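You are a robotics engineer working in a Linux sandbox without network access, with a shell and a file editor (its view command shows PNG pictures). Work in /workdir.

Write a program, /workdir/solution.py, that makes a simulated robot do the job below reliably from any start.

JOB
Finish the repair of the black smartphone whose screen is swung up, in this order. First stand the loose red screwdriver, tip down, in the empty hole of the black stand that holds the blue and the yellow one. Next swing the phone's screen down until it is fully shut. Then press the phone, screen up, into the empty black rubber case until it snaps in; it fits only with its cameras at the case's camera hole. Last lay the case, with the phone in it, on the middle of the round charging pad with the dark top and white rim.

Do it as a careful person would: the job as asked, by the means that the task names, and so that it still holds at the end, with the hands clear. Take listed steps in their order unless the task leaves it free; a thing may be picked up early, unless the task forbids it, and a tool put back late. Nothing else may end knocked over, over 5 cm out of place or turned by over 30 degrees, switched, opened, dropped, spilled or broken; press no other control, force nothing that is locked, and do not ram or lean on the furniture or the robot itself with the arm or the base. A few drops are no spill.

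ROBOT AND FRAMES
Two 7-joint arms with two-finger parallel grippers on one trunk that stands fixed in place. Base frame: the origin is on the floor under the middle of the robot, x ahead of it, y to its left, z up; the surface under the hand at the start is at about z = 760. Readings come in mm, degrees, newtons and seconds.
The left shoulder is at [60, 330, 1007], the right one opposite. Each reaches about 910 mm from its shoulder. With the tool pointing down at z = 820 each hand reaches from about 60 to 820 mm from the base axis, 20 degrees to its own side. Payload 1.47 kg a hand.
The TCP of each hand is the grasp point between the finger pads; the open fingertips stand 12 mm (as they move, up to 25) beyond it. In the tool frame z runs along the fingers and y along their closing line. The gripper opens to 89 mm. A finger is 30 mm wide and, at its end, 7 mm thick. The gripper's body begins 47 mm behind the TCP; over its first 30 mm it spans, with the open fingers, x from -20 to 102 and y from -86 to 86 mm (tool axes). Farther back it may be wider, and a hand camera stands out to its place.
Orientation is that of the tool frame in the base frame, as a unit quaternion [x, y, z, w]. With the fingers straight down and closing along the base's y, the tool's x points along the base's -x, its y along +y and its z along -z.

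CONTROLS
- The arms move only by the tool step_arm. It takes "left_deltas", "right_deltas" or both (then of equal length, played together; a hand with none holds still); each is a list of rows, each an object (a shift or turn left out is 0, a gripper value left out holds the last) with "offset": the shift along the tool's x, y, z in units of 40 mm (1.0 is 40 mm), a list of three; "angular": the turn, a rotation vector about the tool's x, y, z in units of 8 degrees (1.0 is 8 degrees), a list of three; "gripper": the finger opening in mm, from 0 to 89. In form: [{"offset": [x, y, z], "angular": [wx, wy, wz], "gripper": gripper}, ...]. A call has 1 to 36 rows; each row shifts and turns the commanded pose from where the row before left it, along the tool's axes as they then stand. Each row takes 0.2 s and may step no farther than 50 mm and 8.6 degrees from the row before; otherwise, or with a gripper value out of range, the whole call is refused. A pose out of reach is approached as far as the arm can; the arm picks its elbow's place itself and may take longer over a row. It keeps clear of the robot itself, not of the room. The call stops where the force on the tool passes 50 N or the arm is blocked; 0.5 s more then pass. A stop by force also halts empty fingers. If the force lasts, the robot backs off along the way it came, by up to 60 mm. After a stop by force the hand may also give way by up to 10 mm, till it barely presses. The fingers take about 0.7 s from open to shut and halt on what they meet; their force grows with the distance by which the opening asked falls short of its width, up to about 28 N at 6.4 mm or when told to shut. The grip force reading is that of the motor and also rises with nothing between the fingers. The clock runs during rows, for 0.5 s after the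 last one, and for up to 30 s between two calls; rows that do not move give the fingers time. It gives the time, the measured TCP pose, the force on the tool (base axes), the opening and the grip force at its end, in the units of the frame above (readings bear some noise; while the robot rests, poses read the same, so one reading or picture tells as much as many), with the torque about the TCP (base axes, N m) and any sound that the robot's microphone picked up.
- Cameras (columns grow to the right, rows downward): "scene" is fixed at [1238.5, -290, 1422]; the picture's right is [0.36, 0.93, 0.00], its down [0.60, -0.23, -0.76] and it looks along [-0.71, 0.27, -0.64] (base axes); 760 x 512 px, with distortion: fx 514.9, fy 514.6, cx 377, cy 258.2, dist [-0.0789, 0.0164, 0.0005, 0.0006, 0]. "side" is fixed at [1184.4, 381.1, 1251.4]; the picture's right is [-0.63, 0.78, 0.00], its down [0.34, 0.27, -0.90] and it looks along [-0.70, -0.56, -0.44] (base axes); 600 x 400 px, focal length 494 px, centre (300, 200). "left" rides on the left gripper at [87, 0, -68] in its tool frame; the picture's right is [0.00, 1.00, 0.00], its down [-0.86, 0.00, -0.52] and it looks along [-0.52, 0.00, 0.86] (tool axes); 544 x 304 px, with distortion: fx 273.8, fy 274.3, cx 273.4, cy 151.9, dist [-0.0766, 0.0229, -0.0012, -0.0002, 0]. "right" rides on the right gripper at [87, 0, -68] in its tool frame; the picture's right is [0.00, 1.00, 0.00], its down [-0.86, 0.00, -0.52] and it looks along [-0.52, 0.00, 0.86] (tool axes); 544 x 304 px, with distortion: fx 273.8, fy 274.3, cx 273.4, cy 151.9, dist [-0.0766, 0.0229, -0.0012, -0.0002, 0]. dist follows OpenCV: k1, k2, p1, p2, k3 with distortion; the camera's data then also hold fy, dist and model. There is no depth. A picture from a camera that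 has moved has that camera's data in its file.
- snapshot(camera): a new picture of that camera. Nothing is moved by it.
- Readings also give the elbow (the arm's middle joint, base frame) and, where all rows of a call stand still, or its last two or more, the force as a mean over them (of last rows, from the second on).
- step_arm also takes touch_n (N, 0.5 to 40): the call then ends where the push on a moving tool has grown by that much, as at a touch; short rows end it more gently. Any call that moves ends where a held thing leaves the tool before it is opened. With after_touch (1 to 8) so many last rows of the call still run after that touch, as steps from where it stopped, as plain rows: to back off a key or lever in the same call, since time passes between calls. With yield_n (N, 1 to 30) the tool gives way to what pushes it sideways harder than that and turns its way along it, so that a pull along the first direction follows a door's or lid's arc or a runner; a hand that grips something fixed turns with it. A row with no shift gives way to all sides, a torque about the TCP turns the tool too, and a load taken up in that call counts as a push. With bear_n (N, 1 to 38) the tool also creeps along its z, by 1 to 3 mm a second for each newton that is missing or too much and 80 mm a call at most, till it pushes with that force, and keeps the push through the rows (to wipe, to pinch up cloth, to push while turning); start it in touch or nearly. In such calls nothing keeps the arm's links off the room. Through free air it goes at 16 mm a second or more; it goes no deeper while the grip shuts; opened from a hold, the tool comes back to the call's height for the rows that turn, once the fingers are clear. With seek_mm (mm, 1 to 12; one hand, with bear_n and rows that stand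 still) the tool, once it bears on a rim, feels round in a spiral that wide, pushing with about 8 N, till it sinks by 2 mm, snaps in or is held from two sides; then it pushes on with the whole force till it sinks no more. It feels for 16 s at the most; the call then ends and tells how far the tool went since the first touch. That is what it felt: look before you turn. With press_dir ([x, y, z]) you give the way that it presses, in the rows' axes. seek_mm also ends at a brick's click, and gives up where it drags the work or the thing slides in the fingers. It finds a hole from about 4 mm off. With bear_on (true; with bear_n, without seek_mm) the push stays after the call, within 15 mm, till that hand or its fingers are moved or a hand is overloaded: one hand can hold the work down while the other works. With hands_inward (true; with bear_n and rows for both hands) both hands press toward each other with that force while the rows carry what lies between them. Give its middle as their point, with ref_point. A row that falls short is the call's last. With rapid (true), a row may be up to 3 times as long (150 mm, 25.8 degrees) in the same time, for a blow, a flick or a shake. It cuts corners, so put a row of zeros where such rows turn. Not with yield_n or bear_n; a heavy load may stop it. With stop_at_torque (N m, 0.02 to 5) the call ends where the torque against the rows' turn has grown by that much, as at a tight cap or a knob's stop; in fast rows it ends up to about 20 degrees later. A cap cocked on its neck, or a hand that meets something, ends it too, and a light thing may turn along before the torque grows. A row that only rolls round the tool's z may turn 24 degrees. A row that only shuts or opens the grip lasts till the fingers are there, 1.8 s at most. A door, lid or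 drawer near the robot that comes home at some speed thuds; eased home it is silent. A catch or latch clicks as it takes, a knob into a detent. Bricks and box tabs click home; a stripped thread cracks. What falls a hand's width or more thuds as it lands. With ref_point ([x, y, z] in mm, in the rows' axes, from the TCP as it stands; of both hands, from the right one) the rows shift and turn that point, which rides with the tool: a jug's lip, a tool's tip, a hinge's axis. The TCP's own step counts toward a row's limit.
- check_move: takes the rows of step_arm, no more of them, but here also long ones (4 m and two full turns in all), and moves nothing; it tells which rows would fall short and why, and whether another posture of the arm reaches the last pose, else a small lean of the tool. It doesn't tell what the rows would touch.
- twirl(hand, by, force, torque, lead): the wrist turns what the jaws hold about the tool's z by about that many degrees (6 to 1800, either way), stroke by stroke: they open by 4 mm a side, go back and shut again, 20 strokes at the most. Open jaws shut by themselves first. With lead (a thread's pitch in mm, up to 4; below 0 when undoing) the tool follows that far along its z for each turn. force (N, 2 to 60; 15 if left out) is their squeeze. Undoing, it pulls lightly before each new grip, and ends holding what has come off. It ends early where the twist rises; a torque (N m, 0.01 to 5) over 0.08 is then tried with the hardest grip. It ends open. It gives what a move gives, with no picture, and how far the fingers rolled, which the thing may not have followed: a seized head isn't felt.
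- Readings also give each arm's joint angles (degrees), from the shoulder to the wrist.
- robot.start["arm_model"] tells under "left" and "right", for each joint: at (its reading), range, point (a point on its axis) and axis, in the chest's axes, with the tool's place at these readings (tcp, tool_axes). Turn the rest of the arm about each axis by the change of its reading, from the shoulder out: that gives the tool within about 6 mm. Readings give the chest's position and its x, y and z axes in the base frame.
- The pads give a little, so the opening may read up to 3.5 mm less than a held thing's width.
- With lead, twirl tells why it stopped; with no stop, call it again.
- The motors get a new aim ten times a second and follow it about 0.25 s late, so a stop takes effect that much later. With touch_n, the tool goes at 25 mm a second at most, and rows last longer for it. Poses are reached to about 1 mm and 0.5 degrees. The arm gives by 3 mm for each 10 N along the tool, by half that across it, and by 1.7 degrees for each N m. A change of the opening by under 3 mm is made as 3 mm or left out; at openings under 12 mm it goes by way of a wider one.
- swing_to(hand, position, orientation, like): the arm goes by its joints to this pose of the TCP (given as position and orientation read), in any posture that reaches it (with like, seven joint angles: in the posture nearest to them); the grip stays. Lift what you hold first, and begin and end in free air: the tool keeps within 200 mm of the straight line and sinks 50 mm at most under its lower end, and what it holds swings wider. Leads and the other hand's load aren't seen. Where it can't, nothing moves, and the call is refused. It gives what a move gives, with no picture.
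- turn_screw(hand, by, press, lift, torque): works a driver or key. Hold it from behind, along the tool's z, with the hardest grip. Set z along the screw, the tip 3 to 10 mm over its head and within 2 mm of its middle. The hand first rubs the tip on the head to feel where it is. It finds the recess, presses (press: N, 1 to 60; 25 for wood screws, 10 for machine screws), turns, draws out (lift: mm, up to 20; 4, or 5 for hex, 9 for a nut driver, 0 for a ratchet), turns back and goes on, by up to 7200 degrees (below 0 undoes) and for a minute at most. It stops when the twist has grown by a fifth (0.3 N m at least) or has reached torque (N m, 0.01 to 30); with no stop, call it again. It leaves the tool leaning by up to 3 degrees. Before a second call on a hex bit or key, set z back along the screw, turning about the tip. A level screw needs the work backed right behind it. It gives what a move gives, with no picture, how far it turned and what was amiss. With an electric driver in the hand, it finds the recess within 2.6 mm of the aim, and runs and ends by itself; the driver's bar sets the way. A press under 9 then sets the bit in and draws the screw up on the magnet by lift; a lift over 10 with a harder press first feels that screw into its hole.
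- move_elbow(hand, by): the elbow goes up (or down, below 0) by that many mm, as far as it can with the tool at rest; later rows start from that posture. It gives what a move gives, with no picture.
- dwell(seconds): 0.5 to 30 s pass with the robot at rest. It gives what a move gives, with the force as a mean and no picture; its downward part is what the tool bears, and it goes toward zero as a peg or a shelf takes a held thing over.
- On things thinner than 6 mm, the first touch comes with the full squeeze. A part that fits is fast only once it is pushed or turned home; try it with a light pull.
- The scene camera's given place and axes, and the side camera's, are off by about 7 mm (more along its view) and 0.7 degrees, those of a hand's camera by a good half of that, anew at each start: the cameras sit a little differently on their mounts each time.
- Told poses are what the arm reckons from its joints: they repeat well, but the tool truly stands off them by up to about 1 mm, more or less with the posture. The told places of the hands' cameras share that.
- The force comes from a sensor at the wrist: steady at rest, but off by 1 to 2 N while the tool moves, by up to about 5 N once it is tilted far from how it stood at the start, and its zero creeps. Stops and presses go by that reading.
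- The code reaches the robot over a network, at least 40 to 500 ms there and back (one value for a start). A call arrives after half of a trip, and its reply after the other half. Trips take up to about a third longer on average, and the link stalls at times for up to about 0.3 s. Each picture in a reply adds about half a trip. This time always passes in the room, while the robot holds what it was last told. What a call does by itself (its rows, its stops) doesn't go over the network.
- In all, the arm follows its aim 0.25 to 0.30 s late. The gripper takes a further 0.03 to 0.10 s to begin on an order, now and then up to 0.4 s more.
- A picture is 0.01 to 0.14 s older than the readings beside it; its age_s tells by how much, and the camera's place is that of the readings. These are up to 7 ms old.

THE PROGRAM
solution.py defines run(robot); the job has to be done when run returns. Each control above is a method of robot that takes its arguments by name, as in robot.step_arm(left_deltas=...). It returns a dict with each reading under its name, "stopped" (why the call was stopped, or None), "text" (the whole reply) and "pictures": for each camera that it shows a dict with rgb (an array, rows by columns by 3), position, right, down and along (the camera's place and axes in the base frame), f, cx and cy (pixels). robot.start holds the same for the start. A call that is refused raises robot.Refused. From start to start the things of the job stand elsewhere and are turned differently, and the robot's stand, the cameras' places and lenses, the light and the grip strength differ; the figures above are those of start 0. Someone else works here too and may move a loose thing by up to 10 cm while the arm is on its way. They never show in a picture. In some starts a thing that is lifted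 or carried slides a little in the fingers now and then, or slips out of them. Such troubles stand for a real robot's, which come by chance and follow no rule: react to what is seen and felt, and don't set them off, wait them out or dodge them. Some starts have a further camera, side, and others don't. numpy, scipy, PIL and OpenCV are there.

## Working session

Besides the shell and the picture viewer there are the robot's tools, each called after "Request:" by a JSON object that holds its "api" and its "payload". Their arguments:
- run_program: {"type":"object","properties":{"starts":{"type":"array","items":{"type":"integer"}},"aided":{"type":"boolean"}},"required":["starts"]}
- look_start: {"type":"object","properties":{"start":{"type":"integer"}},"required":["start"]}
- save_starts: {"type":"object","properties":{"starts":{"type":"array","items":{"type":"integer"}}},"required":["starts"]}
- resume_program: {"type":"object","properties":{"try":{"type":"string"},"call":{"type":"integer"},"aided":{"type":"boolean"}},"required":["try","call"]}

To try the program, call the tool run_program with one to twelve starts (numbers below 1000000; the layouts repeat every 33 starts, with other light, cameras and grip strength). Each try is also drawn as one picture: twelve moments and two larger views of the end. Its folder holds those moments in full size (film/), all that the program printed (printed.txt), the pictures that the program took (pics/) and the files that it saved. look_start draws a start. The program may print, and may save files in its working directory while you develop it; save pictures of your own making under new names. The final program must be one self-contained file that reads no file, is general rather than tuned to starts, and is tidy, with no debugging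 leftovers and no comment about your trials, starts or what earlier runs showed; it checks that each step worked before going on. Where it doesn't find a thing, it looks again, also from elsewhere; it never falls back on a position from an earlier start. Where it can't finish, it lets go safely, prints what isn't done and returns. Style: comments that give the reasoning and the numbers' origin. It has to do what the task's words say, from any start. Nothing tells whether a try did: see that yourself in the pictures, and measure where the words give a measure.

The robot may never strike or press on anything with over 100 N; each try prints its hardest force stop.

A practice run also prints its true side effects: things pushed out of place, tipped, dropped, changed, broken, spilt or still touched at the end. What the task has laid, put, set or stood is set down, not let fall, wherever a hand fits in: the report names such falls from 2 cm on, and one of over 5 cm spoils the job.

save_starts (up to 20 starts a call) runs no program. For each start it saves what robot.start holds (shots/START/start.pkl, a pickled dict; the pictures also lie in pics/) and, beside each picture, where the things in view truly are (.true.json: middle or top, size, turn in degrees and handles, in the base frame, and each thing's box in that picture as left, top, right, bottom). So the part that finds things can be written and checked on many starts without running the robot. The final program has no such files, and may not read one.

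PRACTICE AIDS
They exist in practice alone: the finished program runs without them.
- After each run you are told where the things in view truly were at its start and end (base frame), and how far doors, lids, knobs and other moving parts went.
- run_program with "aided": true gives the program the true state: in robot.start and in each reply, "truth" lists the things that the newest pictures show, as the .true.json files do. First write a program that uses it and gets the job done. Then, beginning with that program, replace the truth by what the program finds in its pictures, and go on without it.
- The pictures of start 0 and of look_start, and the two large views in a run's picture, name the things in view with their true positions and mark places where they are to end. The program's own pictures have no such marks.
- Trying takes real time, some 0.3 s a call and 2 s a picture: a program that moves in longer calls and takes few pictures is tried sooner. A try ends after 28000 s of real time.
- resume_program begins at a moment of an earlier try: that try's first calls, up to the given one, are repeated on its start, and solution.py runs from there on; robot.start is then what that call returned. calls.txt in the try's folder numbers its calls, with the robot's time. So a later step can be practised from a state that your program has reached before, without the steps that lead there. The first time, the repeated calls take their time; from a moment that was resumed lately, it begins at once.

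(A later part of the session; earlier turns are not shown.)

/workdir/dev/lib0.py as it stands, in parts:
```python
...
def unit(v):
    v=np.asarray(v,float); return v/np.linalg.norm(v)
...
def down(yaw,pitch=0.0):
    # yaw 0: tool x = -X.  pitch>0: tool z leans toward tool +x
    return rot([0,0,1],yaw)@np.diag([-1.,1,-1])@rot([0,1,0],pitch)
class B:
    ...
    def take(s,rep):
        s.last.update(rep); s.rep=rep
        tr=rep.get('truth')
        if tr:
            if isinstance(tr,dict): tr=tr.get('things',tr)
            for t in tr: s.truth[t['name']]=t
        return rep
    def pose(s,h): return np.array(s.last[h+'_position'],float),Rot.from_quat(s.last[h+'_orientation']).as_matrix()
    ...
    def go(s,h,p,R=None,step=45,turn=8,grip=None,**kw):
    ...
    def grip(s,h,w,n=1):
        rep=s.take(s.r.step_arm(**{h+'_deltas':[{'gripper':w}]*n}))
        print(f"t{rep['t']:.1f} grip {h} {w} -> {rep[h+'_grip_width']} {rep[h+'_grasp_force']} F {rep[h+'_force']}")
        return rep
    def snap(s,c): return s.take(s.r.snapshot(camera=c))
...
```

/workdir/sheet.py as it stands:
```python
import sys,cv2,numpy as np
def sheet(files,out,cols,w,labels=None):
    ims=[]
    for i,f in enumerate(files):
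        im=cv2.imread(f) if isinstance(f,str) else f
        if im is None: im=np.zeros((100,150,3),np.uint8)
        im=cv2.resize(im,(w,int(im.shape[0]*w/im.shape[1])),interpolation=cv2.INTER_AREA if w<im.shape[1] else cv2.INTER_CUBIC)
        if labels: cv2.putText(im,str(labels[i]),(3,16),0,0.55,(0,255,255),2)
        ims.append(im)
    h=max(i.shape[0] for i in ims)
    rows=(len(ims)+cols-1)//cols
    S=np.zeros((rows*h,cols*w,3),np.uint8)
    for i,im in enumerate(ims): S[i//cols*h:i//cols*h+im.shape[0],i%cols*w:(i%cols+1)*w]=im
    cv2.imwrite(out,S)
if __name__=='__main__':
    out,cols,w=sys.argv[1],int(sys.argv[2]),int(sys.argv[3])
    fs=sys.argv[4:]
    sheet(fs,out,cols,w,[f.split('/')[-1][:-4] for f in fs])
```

View /workdir/runs/003_start0/film.png

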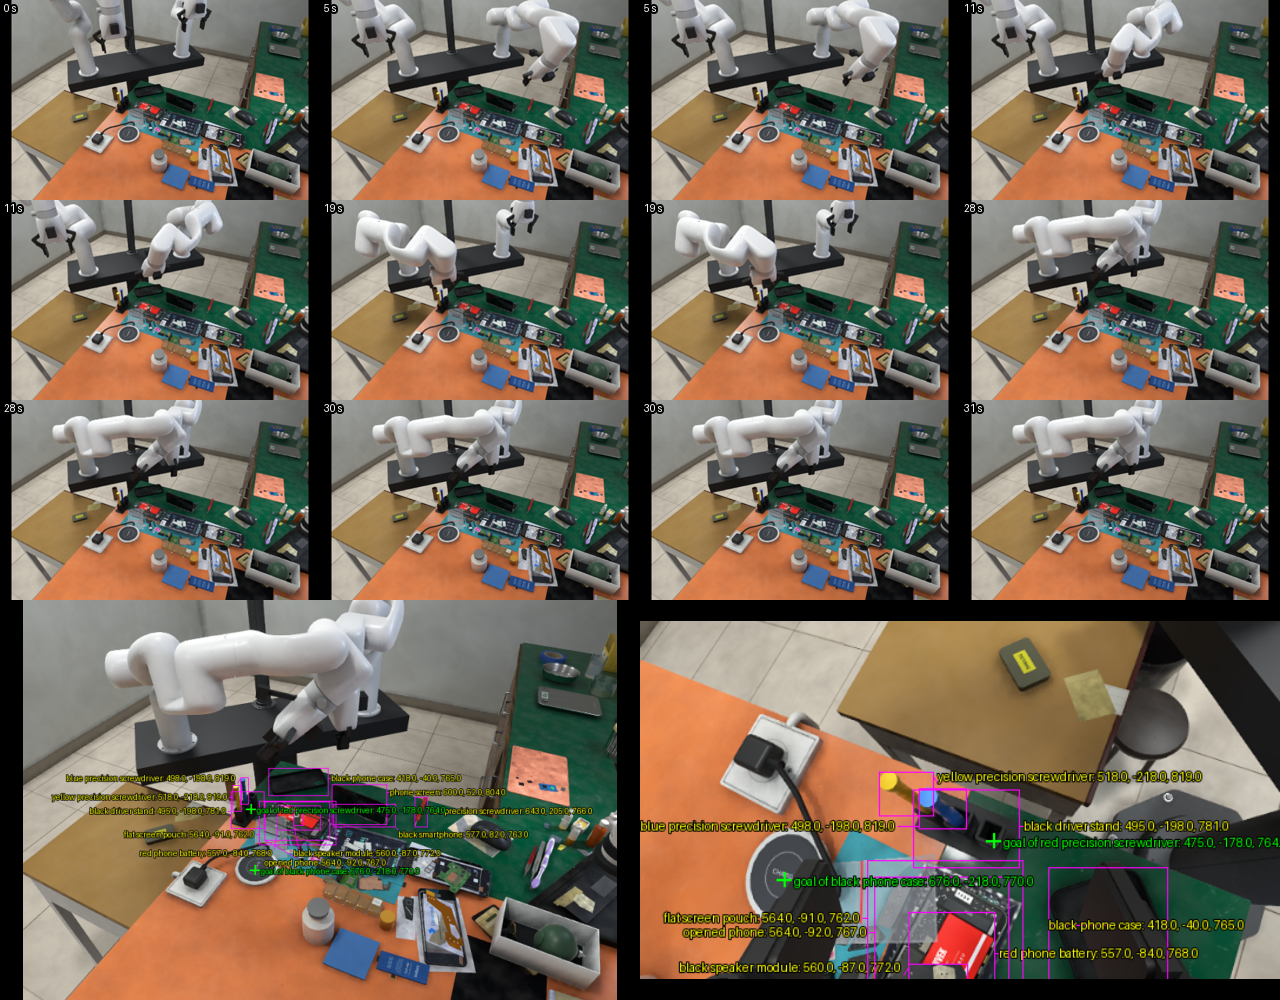

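```bash
cd /workdir; cat > dev/kin0.py <<'E'
class Arm:
    def __init__(s,model,chest):
        s.at=np.radians(model['at']); s.lo,s.hi=np.radians(model['range']).T
        s.pt=np.array(model['point'],float)+chest; s.ax=np.array([unit(a) for a in model['axis']])
        s.tcp=np.array(model['tcp'],float)+chest
        u,_,vt=np.linalg.svd(np.array(model['tool_axes'],float).T); s.R0=u@vt
        s.K=np.array([[[0,-a[2],a[1]],[a[2],0,-a[0]],[-a[1],a[0],0]] for a in s.ax]); s.K2=s.K@s.K
    def fk(s,q):
        d=q-s.at
        Rs=np.eye(3)+np.sin(d)[:,None,None]*s.K+(1-np.cos(d))[:,None,None]*s.K2
        R=np.eye(3);t=np.zeros(3);P=np.empty((7,3));A=np.empty((7,3))
        for i in range(7):
            P[i]=R@s.pt[i]+t;A[i]=R@s.ax[i]
            R=R@Rs[i]; t=P[i]-R@s.pt[i]
        return R@s.tcp+t,R@s.R0,P,A
    def ik(s,p,R,q,it=60):
        q=q.copy()
        for k in range(it):
            p1,R1,P,A=s.fk(q)
            e=np.r_[(p-p1)/300,cv2.Rodrigues(R@R1.T)[0].ravel()]
            J=np.vstack([np.cross(A,p1-P).T/300,A.T])
            Ji=J.T@np.linalg.inv(J@J.T+(1e-4+0.02*e@e)*np.eye(6))
            g=np.maximum(0,s.lo+0.6-q)-np.maximum(0,q-s.hi+0.6)
            g=g+0.4*np.r_[np.cross(A[:3],P[3]-P[:3])[:,2]/300,0,0,0,0]
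            dq=Ji@e+(0.5*(g-Ji@(J@g)) if k<it-8 else 0)
            dq*=min(1,0.5/(np.abs(dq).max()+1e-9))
            q=np.clip(q+dq,s.lo,s.hi)
            if np.abs(dq).max()<2e-3 and e@e<1e-5: break
        p1,R1,P,A=s.fk(q)
        ok=np.linalg.norm(p-p1)<1.5 and np.linalg.norm(cv2.Rodrigues(R@R1.T)[0])<0.01
        return (q if ok else None)
    def margin(s,q): return np.degrees(np.minimum(q-s.lo,s.hi-q).min())
    def sols(s,p,R,n=12,seed=0):
        rg=np.random.default_rng(seed);out=[]
        for i in range(n):
            q=s.ik(p,R,s.at if i==0 else rg.uniform(s.lo,s.hi)*0.8)
            if q is not None and not any(np.abs(q-o).max()<0.3 for o in out): out.append(q)
        return out
E
cat > dev/t_kin.py <<'E'
import pickle,sys
exec(open('dev/lib0.py').read()); exec(open('dev/kin0.py').read())
d=pickle.load(open('shots/0/start.pkl','rb'))
A={h:Arm(d['arm_model'][h],np.array(d['chest position'])) for h in('left','right')}
print(A['left'].fk(np.radians([-3.1, 62.2, 68.6, 72.4, -29.6, 96.2, -119.4]))[:3])
print(A['right'].fk(np.radians([137.0, -60.2, -93.7, 89.4, -59.8, 87.0, -135.4]))[:3])
t=time.time()
def show(n,h,p,R):
    print(n,h,p)
    for q in A[h].sols(np.array(p,float),R,16): print('   ',np.degrees(q).round(),'m',A[h].margin(q).round(),'elbow',A[h].fk(q)[2][3].round(),'wrist',A[h].fk(q)[2][4].round())
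show('pickA45','left',[620,225,775],down(135,45))
show('placeA45','left',[475,-178,855],down(-45,-45))
show('pickB45','left',[285,350,775],down(180,45))
show('pickB20','left',[285,350,775],down(180,20))
show('pickB0','left',[285,350,775],down(180,0))
show('pickB0','left',[285,350,775],down(0,0))
show('pickB30','left',[235,600,775],down(180,30))
show('placeB45','left',[412,210,855],down(0,-45))
show('placeB60','left',[412,210,855],down(-30,-60))
print(time.time()-t)
E
python3 dev/t_kin.py
```

```text
(array([458.06, -40.01, 880.91]), array([[-0.86, -0.  , -0.52],
       [-0.01,  1.  ,  0.  ],
       [ 0.52,  0.01, -0.86]]), array([[  60.  ,  329.9 , 1007.  ],
       [  60.  ,  329.9 , 1007.  ],
       [ 318.8 ,  343.89, 1143.68],
       [ 330.37,  295.56, 1126.8 ],
       [ 553.86,   25.02, 1111.72],
       [ 553.86,   25.02, 1111.72],
       [ 535.75,  -40.52, 1008.99]]))
(array([ 628.3 , -217.77,  924.28]), array([[-1., -0., -0.],
       [-0.,  1.,  0.],
       [ 0.,  0., -1.]]), array([[  60.  , -330.1 , 1007.  ],
       [  60.  , -330.1 , 1007.  ],
       [ 245.98, -503.46, 1152.63],
       [ 282.92, -466.28, 1149.74],
       [ 574.87, -272.34, 1170.91],
       [ 574.87, -272.34, 1170.91],
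       [ 628.75, -218.49, 1074.08]]))
pickA45 left [620, 225, 775]
    [ 129.  -51. -121.  131.   23.  -12.  -84.] m 46.0 elbow [ 250.  491. 1169.] wrist [439. 299. 944.]
    [175. -42. 174. 114. -80. -39.  35.] m 0.0 elbow [ 295.  356. 1188.] wrist [496. 410. 905.]
    [-45.  55.  57. 103. 149. -12. 149.] m 26.0 elbow [ 273.  479. 1152.] wrist [557. 343. 996.]
    [-17.  42.   7. 115. -83. -32.  32.] m 63.0 elbow [ 288.  392. 1189.] wrist [493. 409. 904.]
    [-49.  50.  48. 130. -29. -12. -36.] m 51.0 elbow [ 251.  490. 1170.] wrist [434. 348. 906.]
    [  13.   28.   -8.  121.  105.   30. -134.] m 41.0 elbow [ 241.  294. 1240.] wrist [484. 283. 987.]
    [ 130.  -53. -115.  124.   63.  -12. -121.] m 45.0 elbow [ 256.  488. 1165.] wrist [470. 283. 977.]
    [ -1.  43. -10. 114. -79. -42.  36.] m 53.0 elbow [ 297.  345. 1187.] wrist [497. 411. 906.]
    [ -43.   53.   41.  106. -136.  -12.   72.] m 39.0 elbow [ 271.  481. 1153.] wrist [536. 411. 933.]
placeA45 left [475, -178, 855]
    [  70.   32.  -25.  119.  -28.  -15. -142.] m 33.0 elbow [ 148.  155. 1231.] wrist [355.   9. 987.]
    [  22.   33.   26.  107. -106.   10.  -84.] m 69.0 elbow [ 236.  233. 1227.] wrist [ 409.   -5. 1035.]
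    [-89. -39. 144. 105. 106.   4. 100.] m 31.0 elbow [  89.  114. 1210.] wrist [ 292. -100. 1020.]
    [-105.  -35.  144.  113.  -57.  -17. -111.] m 31.0 elbow [ 143.  142. 1223.] wrist [ 389.    9. 1011.]
    [  45.   31.   -1.  104. -107.   -1.  -73.] m 68.0 elbow [ 199.  192. 1231.] wrist [ 414.  -14. 1045.]
    [  74.   34.  -34.  115.  -51.  -16. -117.] m 58.0 elbow [ 144.  146. 1225.] wrist [ 382.   11. 1005.]
    [ 68.  35. -10.  98. 122.  -8.  73.] m 53.0 elbow [ 145.  139. 1219.] wrist [ 312. -117. 1045.]
    [  61.   34.  -18.   95. -134.   -9.  -38.] m 41.0 elbow [ 175.  157. 1221.] wrist [ 415.  -52. 1072.]
pickB45 left [285, 350, 775]
pickB20 left [285, 350, 775]
    [  11.  -15.    2.  171.  136.   -6. -124.] m 10.0 elbow [  36.  333. 1304.] wrist [ 240.  287. 1021.]
pickB0 left [285, 350, 775]
    [ -8. -24.   4. 178.   4.  26.  -7.] m 3.0 elbow [  -8.  317. 1297.] wrist [ 210.  340. 1022.]
    [-145.   33.  124.  175.  -50.   36.   27.] m 6.0 elbow [ -25.  443. 1269.] wrist [ 217.  385. 1022.]
    [ 13. -25. -27. 177. -24.  28.  10.] m 4.0 elbow [ -13.  371. 1293.] wrist [ 210.  363. 1022.]
pickB0 left [285, 350, 775]
    [  39.  -36.  -61.  174.  -54.   39. -150.] m 7.0 elbow [ -29.  460. 1260.] wrist [ 219.  388. 1022.]
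    [-43. -31.  53. 175.  47.  35. 144.] m 6.0 elbow [  -4.  214. 1274.] wrist [ 223.  306. 1022.]
    [-141.   36.  119.  174.  -55.   39. -150.] m 7.0 elbow [ -29.  461. 1259.] wrist [ 219.  388. 1022.]
    [  64.   18.  -81.  151. -144.  -31.  -48.] m 30.0 elbow [ 149.  265. 1284.] wrist [ 335.  407. 1022.]
    [106. -18. -99. 151. 144. -31.  38.] m 30.0 elbow [ 136.  410. 1283.] wrist [ 345.  303. 1022.]
pickB30 left [235, 600, 775]
    [ 147.    4.  147.  162.   71.   26. -133.] m 19.0 elbow [  63.  366. 1303.] wrist [ 156.  544. 1014.]
    [  9. -35. -99. 167. -32.   9. -60.] m 14.0 elbow [-106.  409. 1241.] wrist [ 79. 534. 970.]
    [-106.   20.   16.  145. -121.  -29.   33.] m 36.0 elbow [  33.  475. 1265.] wrist [ 56. 641. 957.]
    [ -62.   21.  -29.  148. -105.  -42.   20.] m 33.0 elbow [ 106.  473. 1264.] wrist [ 50. 626. 953.]
placeB45 left [412, 210, 855]
    [  25.  -17.   -8.  162. -122.   17.  -46.] m 19.0 elbow [  29.  353. 1302.] wrist [ 275.  265. 1067.]
    [-128.   22.  144.  164. -118.   25.  -56.] m 17.0 elbow [  42.  404. 1295.] wrist [ 268.  273. 1060.]
    [-41. -37.  85. 155. 147.   3.  87.] m 26.0 elbow [ -35.  179. 1245.] wrist [ 240.  134. 1032.]
    [  -7.  -18.   26.  159. -130.    9.  -31.] m 22.0 elbow [  19.  302. 1301.] wrist [ 283.  250. 1075.]
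    [ 151.   22. -129.  155. -147.    3.   -7.] m 24.0 elbow [  10.  256. 1291.] wrist [ 291.  219. 1083.]
    [ -24.  -21.   45.  156. -141.    5.  -15.] m 25.0 elbow [  13.  268. 1294.] wrist [ 289.  230. 1081.]
    [139. -23. -92. 167.  64. -57. 151.] m 14.0 elbow [ 182.  366. 1276.] wrist [191. 173. 983.]
placeB60 left [412, 210, 855]
    [  74.  -58.  -93.  165. -169.   23.  -80.] m 6.0 elbow [  42.  585. 1159.] wrist [270. 379. 989.]
    [-124.  105.   56.  172. -149.   44. -153.] m 9.0 elbow [-60. 582. 903.] wrist [215. 364. 920.]
    [ -8. -20.  26. 170. 151.  36.  24.] m 11.0 elbow [   7.  299. 1298.] wrist [ 241.  272. 1038.]
    [-106.   57.   88.  165. -170.   23.  -79.] m 5.0 elbow [  43.  583. 1163.] wrist [271. 378. 991.]
    [  55.   35.  -52.  173.  -31.  -87. -162.] m 8.0 elbow [ 206.  192. 1227.] wrist [207. 355. 916.]
    [ 128.  -32. -126.  178.  -13.  -67.  146.] m 3.0 elbow [ 204.  446. 1240.] wrist [179. 296. 924.]
0.9936859607696533
```

```bash
cd /workdir; cat >> dev/lib0.py <<'E'
def best_sol(b,h,p,R):
    if not hasattr(b,'A'): b.A={k:Arm(b.r.start['arm_model'][k],np.array(b.r.start['chest position'])) for k in('left','right')} if 'arm_model' in b.r.start else None
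    A=b.A[h]; q0=np.radians(b.last[h+'_joint angles'])
    S=A.sols(np.array(p,float),R,16); q=A.ik(np.array(p,float),R,q0)
    if q is not None: S.append(q)
    if not S: return None
    def cost(q): return -min(A.margin(q),35)*2+np.degrees(np.abs(q-q0)).sum()*0.15-A.fk(q)[2][3][2]*0.2+max(0,30-np.degrees(q[5]))
    return min(S,key=cost)
def swing(b,h,p,R):
    q=best_sol(b,h,p,R)
    if q is None: print('no ik',h,p); return None
    try:
        rep=b.take(b.r.swing_to(hand=h,position=list(map(float,p)),orientation=Rot.from_matrix(R).as_quat().tolist(),like=np.degrees(q).tolist()))
    except b.r.Refused as e:
        print('refused',e); return None
    p1,R1=b.pose(h)
    print(f"t{rep['t']:.1f} swing {h} {np.array(p)} err {p1-p} {np.degrees(Rot.from_matrix(R.T@R1).magnitude()):.2f} like {np.degrees(q).round()} q {rep[h+'_joint angles']} stop {rep['stopped']}")
    return rep
def look(b,h,pt,yaw,dist,tilt=0):
    R=down(yaw,31.2-tilt)
    al=R@unit([-0.518,0,0.855])
    p=np.array(pt,float)-al*dist-R@np.array([87,0,-68.])
    if swing(b,h,p,R): b.snap(h)
E
cat > dev/e1.py <<'E'
def run(robot):
    b=B(robot)
    rep=b.go('right',[380,-420,1050])
    look(b,'left',[643,205,766],135,200)
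    look(b,'left',[577,82,766],127,230,0)
    look(b,'left',[577,82,766],37,230,0)
    look(b,'left',[577,82,780],-53,220,31)
    look(b,'left',[577,82,780],127,220,31)
    look(b,'left',[418,-40,765],180,220,0)
    look(b,'left',[418,-40,765],180,160,0)
    look(b,'left',[418,-40,765],90,200,31)
    swing(b,'left',[400,250,1050],down(0))
    look(b,'right',[485,-188,800],180,220,0)
    look(b,'right',[676,-218,770],180,240,0)
    swing(b,'left',[450,100,880],down(90))
    swing(b,'right',[450,-130,950],down(90,-30))
    b.snap('right')
    b.grip('left',12)
    b.snap('right')
    swing(b,'left',[450,100,880],down(0))
    b.snap('right')
    b.grip('left',89)
    b.snap('right')
    for t in b.truth.values():
        if 'phone' in t['name'] or 'pad' in t['name']: print(t)
E
cat dev/lib0.py dev/kin0.py dev/e1.py > solution.py
```

```text
(no output)
```

Request:
{"api": "run_program", "payload": {"starts": [0], "aided": true}}

```text
start 0: the program ran to its end; ended at 55 s after 31 calls; force stops 0; side effects: none; picture: runs/004_start0/film.png
truly, at the start (base frame, mm): red precision screwdriver middle [643.0, 205.0, 766.0], turned -135.0 degrees; front driver stand hole top [475.0, -178.0, 764.0], turned -135.0 degrees; phone screen middle [600.0, 52.0, 804.0], turned to 95.0 degrees (shut 0.0, open 115.0); black phone case middle [418.0, -40.0, 765.0], turned -94.0 degrees; charging pad top [676.0, -218.0, 770.0], turned 144.0 degrees; blue precision screwdriver middle [498.0, -198.0, 819.0], turned -135.0 degrees; yellow precision screwdriver middle [518.0, -218.0, 819.0], turned -135.0 degrees; black driver stand middle [495.0, -198.0, 781.0], turned -135.0 degrees; black speaker module middle [560.0, -87.0, 772.0], turned 163.0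 degrees; grey loudspeaker middle [579.0, -155.0, 763.0], turned -135.0 degrees; red phone battery middle [557.0, -84.0, 768.0], turned -139.0 degrees; opened phone middle [564.0, -92.0, 767.0], turned -139.0 degrees; flat screen pouch middle [564.0, -91.0, 762.0], turned -134.0 degrees; clear zip bag middle [598.0, -166.0, 765.0], its own corners [[550.0, -114.0, 775.0], [528.0, -184.0, 767.0], [647.0, -219.0, 761.0], [668.0, -148.0, 762.0]], 100% lying open; wireless charging pad cord middle [632.0, -247.0, 782.0]; black sub board middle [614.0, -133.0, 762.0], turned -135.0 degrees
truly, at the end (base frame, mm): red precision screwdriver middle [643.0, 205.0, 766.0], turned -135.0 degrees; front driver stand hole top [475.0, -178.0, 764.0], turned -135.0 degrees; phone screen middle [600.0, 52.0, 804.0], turned to 95.0 degrees (shut 0.0, open 115.0); black phone case middle [446.0, -28.0, 765.0], turned -91.0 degrees; charging pad top [676.0, -218.0, 770.0], turned 144.0 degrees; blue precision screwdriver middle [498.0, -198.0, 819.0], turned -135.0 degrees; case side button middle [485.0, -1.0, 765.0], slid to -0.0 (shut 0.0, open 1.0); yellow precision screwdriver middle [518.0, -218.0, 819.0], turned -135.0 degrees; black phone battery middle [570.0, 87.0, 763.0], turned -143.0 degrees; black smartphone middle [577.0, 82.0, 763.0], turned -143.0 degrees; battery connector middle [578.0, 59.0, 764.0], turned to 0.0 degrees (shut 0.0, open 45.0); screen connector middle [595.0, 72.0, 764.0], turned to 0.0 degrees (shut 0.0, open 45.0); black driver stand middle [495.0, -198.0, 781.0], turned -135.0 degrees; black speaker module middle [560.0, -87.0, 772.0], turned 163.0 degrees; red phone battery middle [557.0, -84.0, 768.0], turned -139.0 degrees; opened phone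 middle [564.0, -92.0, 767.0], turned -139.0 degrees
truly, parts that move: phone screen turns from 0 (shut) to 115 (open) degrees: 95 at the start, 95 to 95 on the way, 95 at the end; battery connector turns from 0 (shut) to 45 (open) degrees: 0 at the start, 0 to 0 on the way, 0 at the end; screen connector turns from 0 (shut) to 45 (open) degrees: 0 at the start, 0 to 0 on the way, 0 at the end; right mouse button slides from 0 (shut) to 1 (open) mm: -0 at the start, -0 to -0 on the way, -0 at the end; left mouse button slides from 0 (shut) to 1 (open) mm: -0 at the start, -0 to -0 on the way, -0 at the end; mouse wheel turns from 0 (shut) to 360 (open) degrees: -0 at the start, -0 to -0 on the way, -0 at the end; case side button slides from 0 (shut) to 1 (open) mm: -0 at the start, -0 to -0 on the way, -0 at the end; phone power key slides from 0 (shut) to 1 (open) mm: -0 at the start, -0 to -0 on the way, -0 at the end
 -24.4, 155.9, -53.9, 23.5, 65.2] stop None
t42.3 swing right [ 636.85 -218.    906.77] err [-0.25  0.4   0.03] 0.01 like [ 32.  12. -21. 126. -10.  12.  22.] q [33.2, 12.5, -22.2, 126.3, -9.3, 11.8, 21.3] stop None
t45.4 swing left [450 100 880] err [ 0.2 -0.4  0.3] 0.14 like [ 56.   4. -26. 128.   2.  48. -61.] q [55.2, 3.7, -24.9, 128.2, 2.2, 48.5, -61.2] stop None
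t47.8 swing right [ 450 -130  950] err [0.2 0.2 0.7] 0.15 like [ 36. -11. -20. 136.  33.  50.  85.] q [35.1, -10.4, -19.0, 135.5, 33.5, 50.6, 85.4] stop None
t49.6 grip left 12 -> 11.6 0.2 F [-0.3, 0.1, 0.2]
t52.6 swing left [450 100 880] err [ 0.1  0.  -0.4] 0.20 like [  50.    4.  -20.  128.    2.   48. -151.] q [49.2, 3.6, -18.9, 128.2, 1.6, 48.5, -150.5] stop None
t54.5 grip left 89 -> 88.4 0.0 F [-0.3, -0.4, 0.0]
{'name': 'phone screen', 'centre': [600.0, 52.0, 804.0], 'handles': [[631.0, 71.0, 839.0]], 'moves': 'turns', 'axis': [0.8, 0.6, 0.0], 'pivot': [599.0, 54.0, 768.0], 'now': 95.0, 'shut_open': [0.0, 115.0]}
{'name': 'black phone case', 'centre': [446.0, -28.0, 765.0], 'size': [152.0, 78.0, 10.0], 'yaw': -91.0, 'tilt': 0, 'foot_top_z': [760.0, 770.0]}
{'name': 'charging pad', 'top': [676.0, -218.0, 770.0], 'size': [90.0, 90.0], 'yaw': 144.0}
{'name': 'red phone battery', 'centre': [557.0, -84.0, 768.0], 'size': [99.0, 43.0, 5.0], 'yaw': -139.0, 'tilt': 0, 'foot_top_z': [765.0, 770.0]}
{'name': 'opened phone', 'centre': [564.0, -92.0, 767.0], 'size': [148.0, 72.0, 7.0], 'yaw': -139.0, 'tilt': 0, 'foot_top_z': [764.0, 771.0]}
{'name': 'wireless charging pad cord', 'centre': [632.0, -247.0, 782.0], 'corners': [[651.0, -325.0, 783.0], [636.0, -183.0, 766.0], [625.0, -182.0, 772.0], [651.0, -325.0, 783.0]], 'top_z': 791.0}
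{'name': 'black phone battery', 'centre': [570.0, 87.0, 763.0], 'size': [92.0, 46.0, 4.0], 'yaw': -143.0, 'tilt': 0, 'foot_top_z': [761.0, 765.0]}
{'name': 'black smartphone', 'centre': [577.0, 82.0, 763.0], 'size': [146.0, 72.0, 6.0], 'yaw': -143.0, 'tilt': 0, 'foot_top_z': [760.0, 766.0]}
{'name': 'wireless charging pad plug', 'centre': [672.0, -346.0, 772.0], 'size': [36.0, 40.0, 43.0], 'yaw': -135.0, 'tilt': 0, 'foot_top_z': [750.0, 793.0]}
{'name': 'phone power key', 'centre': [621.0, 71.0, 763.0], 'handles': [[622.0, 70.0, 763.0]], 'moves': 'slides', 'axis': [-0.6, 0.8, 0.0], 'now': -0.0, 'shut_open': [0.0, 1.0]}
{'name': 'wireless charging pad', 'centre': [675.0, -218.0, 765.0], 'size': [94.0, 94.0, 9.0], 'yaw': 144.0, 'tilt': 1, 'foot_top_z': [760.0, 771.0]}
```

```bash
cd /workdir; R=runs/004_start0; ls $R/pics | grep png; head -16 $R/printed.txt | cut -c1-250; python3 sheet.py v/a.png 2 952 $(ls $R/pics/*.png | tail -n +5 | head -6);  python3 sheet.py v/b.png 2 952 $(ls $R/pics/*.png | tail -n +11 | head -8)
```

```text
000_left.png
000_right.png
000_scene.png
000_side.png
004_left.png
006_left.png
008_left.png
011_left.png
013_left.png
016_left.png
018_left.png
021_left.png
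025_right.png
027_right.png
031_right.png
033_right.png
036_right.png
038_right.png
t2.6 go right [ 380. -420. 1050.] err [0.2 0.8 0.6] 0.00 F [0.1, -0.1, -0.1] w 88.8 q [49.0, -46.3, -44.4, 127.9, -30.2, 89.1, -164.4] stop None pics []
t5.1 swing left [615.31 232.69 862.77] err [0.19 0.71 0.13] 0.31 like [ 22.  16. -16. 123.  57.  27. -86.] q [20.4, 15.5, -13.7, 123.4, 56.3, 26.6, -85.0] stop None
t6.8 swing left [553.44 113.27 892.77] err [-0.24 -0.47 -0.17] 0.19 like [ 31.   7.  -9. 131.  49.  22. -73.] q [30.5, 6.8, -8.2, 130.7, 48.0, 21.8, -72.5] stop None
t9.4 swing left [608.27 105.56 892.77] err [ 0.13 -0.16  0.13] 0.20 like [  19.   47.  -10.   63.   30.   94. -137.] q [16.6, 46.1, -6.9, 63.4, 27.7, 92.8, -136.1] stop None
t16.1 swing left [561.01 103.23 900.25] err [ 0.79  0.27 -0.15] 0.31 like [ 66.  26. -48. 103.  22.  61. 136.] q [65.1, 26.5, -47.5, 102.8, 22.2, 60.8, 136.2] stop None
t20.7 swing left [592.99  60.77 900.25] err [-0.19  0.23  0.15] 0.27 like [ 44.  29. -22.  91.  12.  62. -34.] q [44.4, 29.5, -22.1, 90.4, 11.9, 62.5, -33.6] stop None
t24.6 swing left [378.85 -40.   881.77] err [-0.65 -0.6   0.53] 0.25 like [ 77.   3. -21. 135. -48.  34.  95.] q [74.4, 2.9, -18.3, 134.8, -48.2, 34.1, 95.2] stop None
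t26.1 swing left [378.84 -40.   821.77] err [ 0.16  0.9  -0.47] 0.28 like [ 74.  12. -20. 135. -56.  26. 105.] q [73.3, 11.6, -19.2, 135.3, -57.0, 25.8, 105.5] stop None
t30.4 swing left [418.   -56.27 868.11] err [ 0.1  -0.63  0.09] 0.20 like [ 71.  19. -26. 112.  11.  51. -50.] q [67.6, 18.3, -22.1, 112.1, 9.0, 51.0, -49.3] stop None
t33.6 swing left [ 400  250 1050] err [0.  0.2 0.5] 0.36 like [  59.  -33.  -36.  127.  -19.   81. -149.] q [59.0, -32.7, -35.1, 127.0, -18.4, 81.1, -148.3] stop None
t39.9 swing right [ 445.85 -188.    916.77] err [ 0.45 -0.3   0.33] 0.28 like [ 49. -24. -29. 155. -56.  25.  67.] q [44.1, -22.9, -24.4, 155.9, -53.9, 23.5, 65.2] stop None
t42.3 swing right [ 636.85 -218.    906.77] err [-0.25  0.4   0.03] 0.01 like [ 32.  12. -21. 126. -10.  12.  22.] q [33.2, 12.5, -22.2, 126.3, -9.3, 11.8, 21.3] stop None
t45.4 swing left [450 100 880] err [ 0.2 -0.4  0.3] 0.14 like [ 56.   4. -26. 128.   2.  48. -61.] q [55.2, 3.7, -24.9, 128.2, 2.2, 48.5, -61.2] stop None
t47.8 swing right [ 450 -130  950] err [0.2 0.2 0.7] 0.15 like [ 36. -11. -20. 136.  33.  50.  85.] q [35.1, -10.4, -19.0, 135.5, 33.5, 50.6, 85.4] stop None
t49.6 grip left 12 -> 11.6 0.2 F [-0.3, 0.1, 0.2]
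t52.6 swing left [450 100 880] err [ 0.1  0.  -0.4] 0.20 like [  50.    4.  -20.  128.    2.   48. -151.] q [49.2, 3.6, -18.9, 128.2, 1.6, 48.5, -150.5] stop None
```

View /workdir/v/a.png

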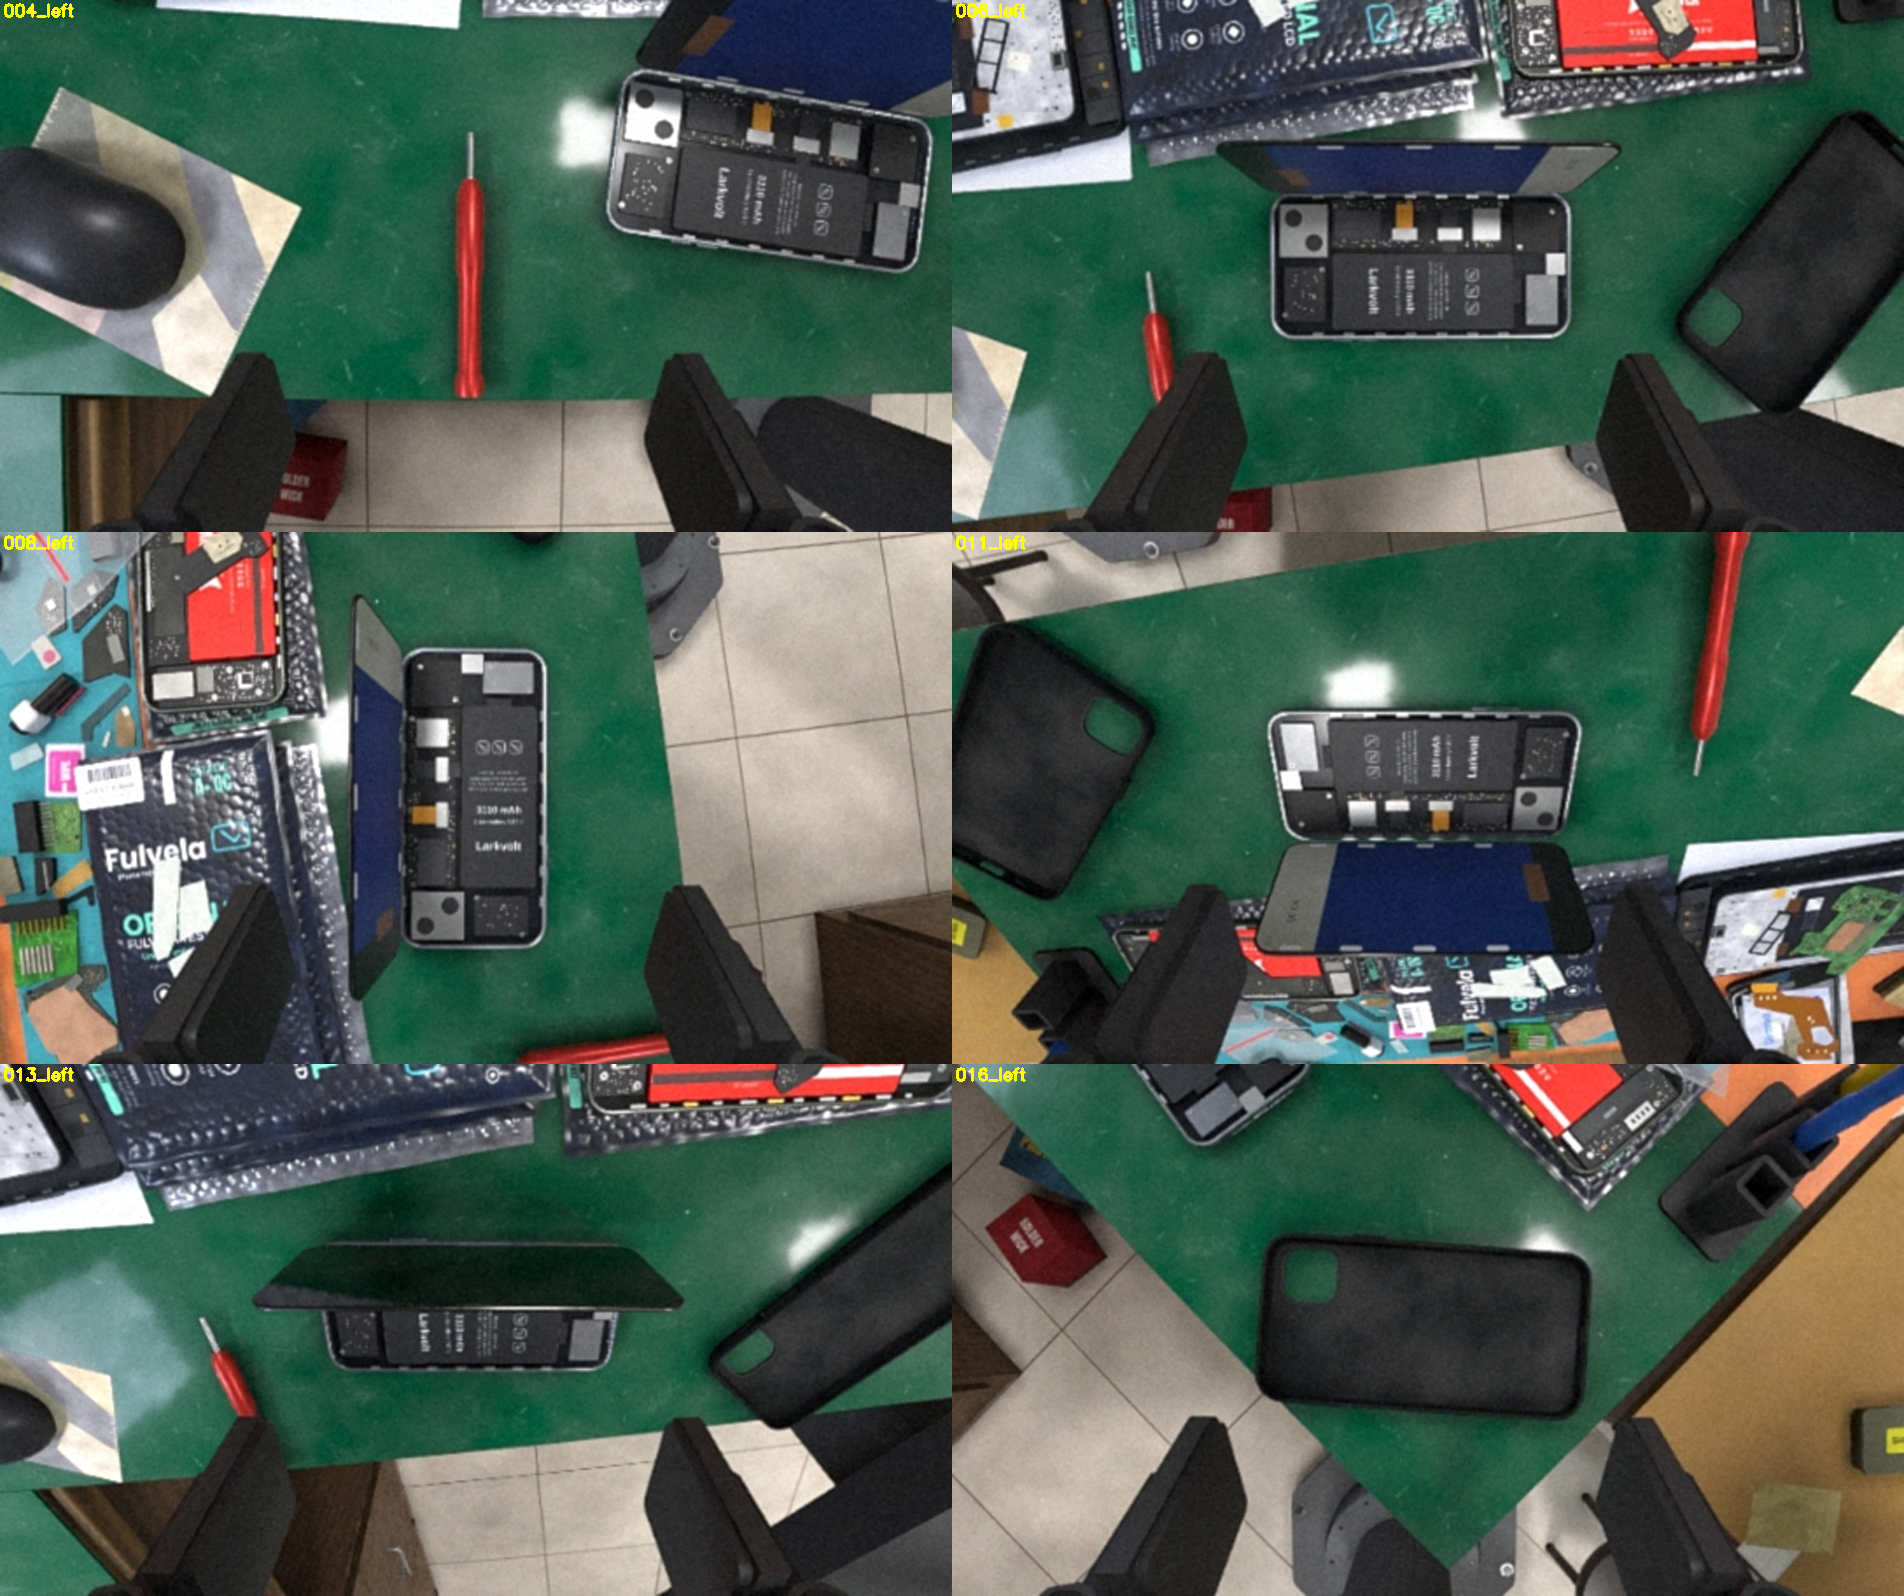

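View /workdir/v/b.png

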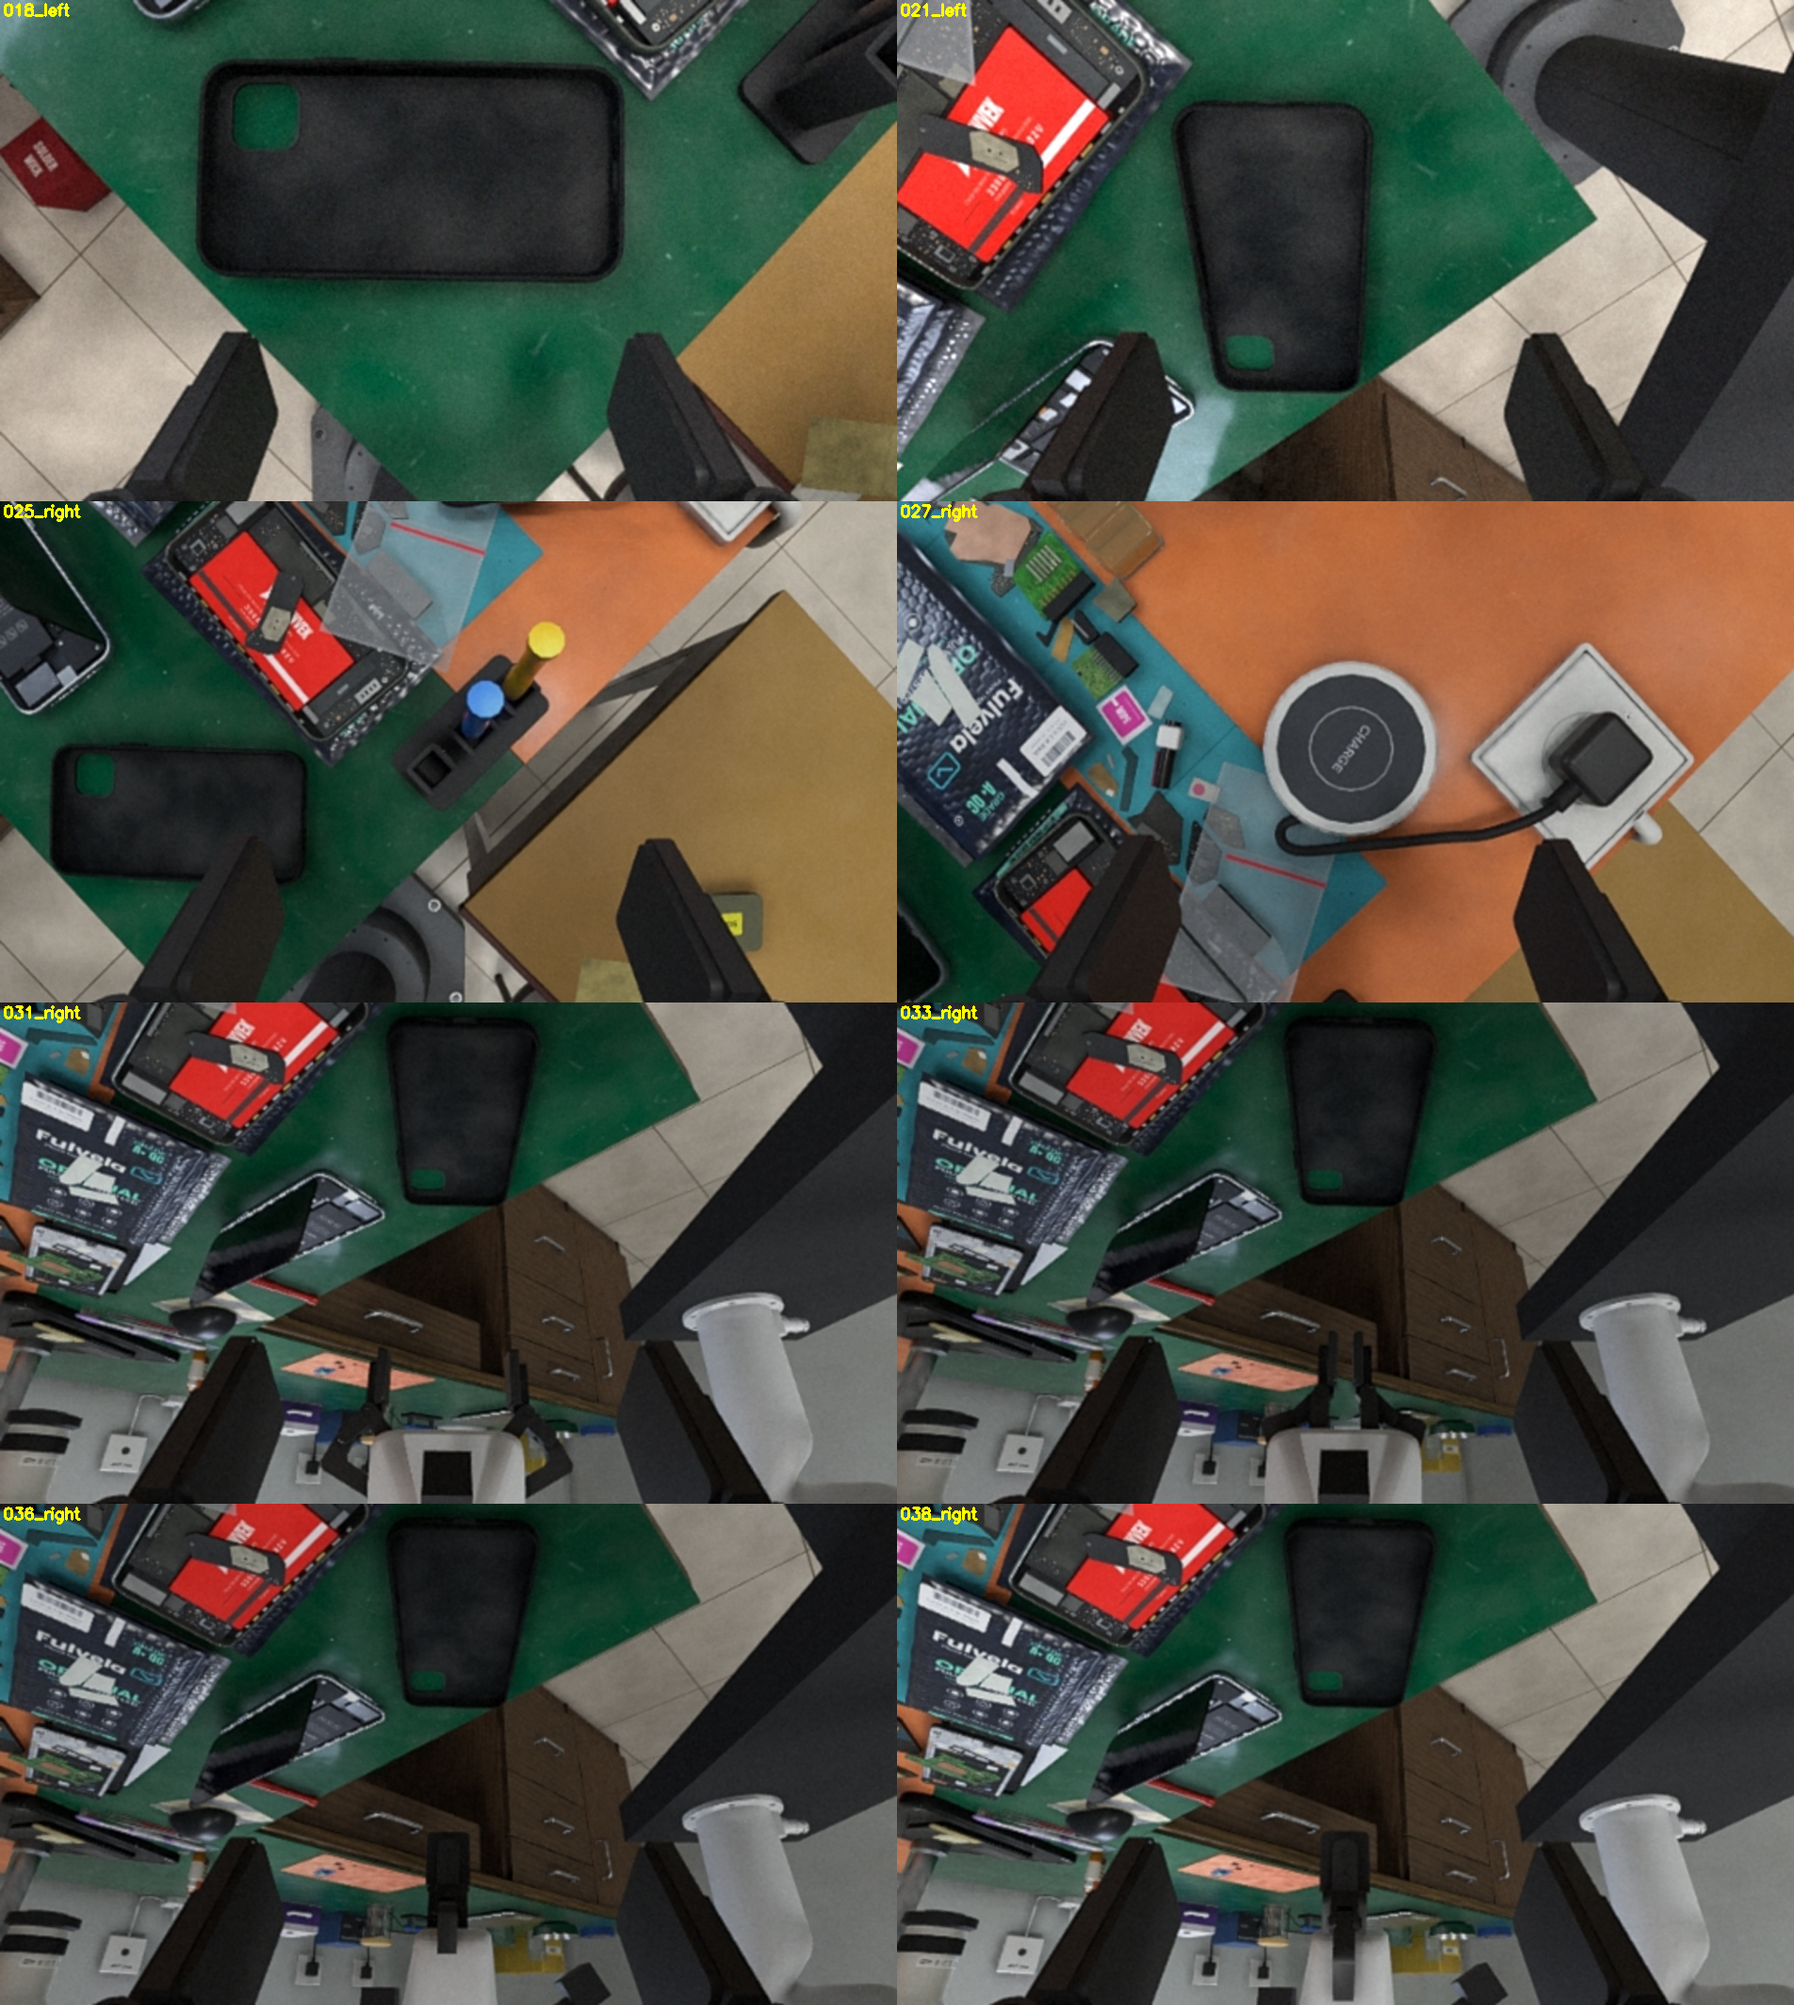

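```bash
cd /workdir; cat > dev/e2.py <<'E'
def T(b,n):
    t=b.truth[n]; return np.array(t.get('centre',t.get('top')),float),t.get('yaw')
def pt(b,*names):
    for n in names:
        t=b.truth.get(n); print('   ',{k:v for k,v in t.items() if k in('name','centre','yaw','tilt','now','foot_top_z','pivot')} if t else n+' none')
def run(robot):
    b=B(robot)
    b.go('right',[380,-420,1050])
    h='left'
    swing(b,h,[500,30,850],down(135))
    for w in (89,80,72,50,30,12,0):
        b.grip(h,w)
        b.go(h,[500,30,795],down(135))
        r=b.go(h,[500,30,760],down(135),step=2,touch_n=3)
        r=b.take(robot.dwell(seconds=0.5)); print('   TOUCH w',w,r['left_position'],r['left_force'],r['left_ft_torque'])
        b.go(h,[500,30,800],down(135))
    b.grip(h,25)
    for a in (15,30,45):
        b.go(h,[500,30,800],down(135,a))
        r=b.go(h,[500,30,760],down(135,a),step=2,touch_n=3)
        r=b.take(robot.dwell(seconds=0.5)); print('   TOUCH a',a,r['left_position'],r['left_force'],r['left_ft_torque'])
        b.go(h,[500,30,800],down(135,a))
    print(r['text'])
E
cat dev/lib0.py dev/kin0.py dev/e2.py > solution.py
```

```text
(no output)
```

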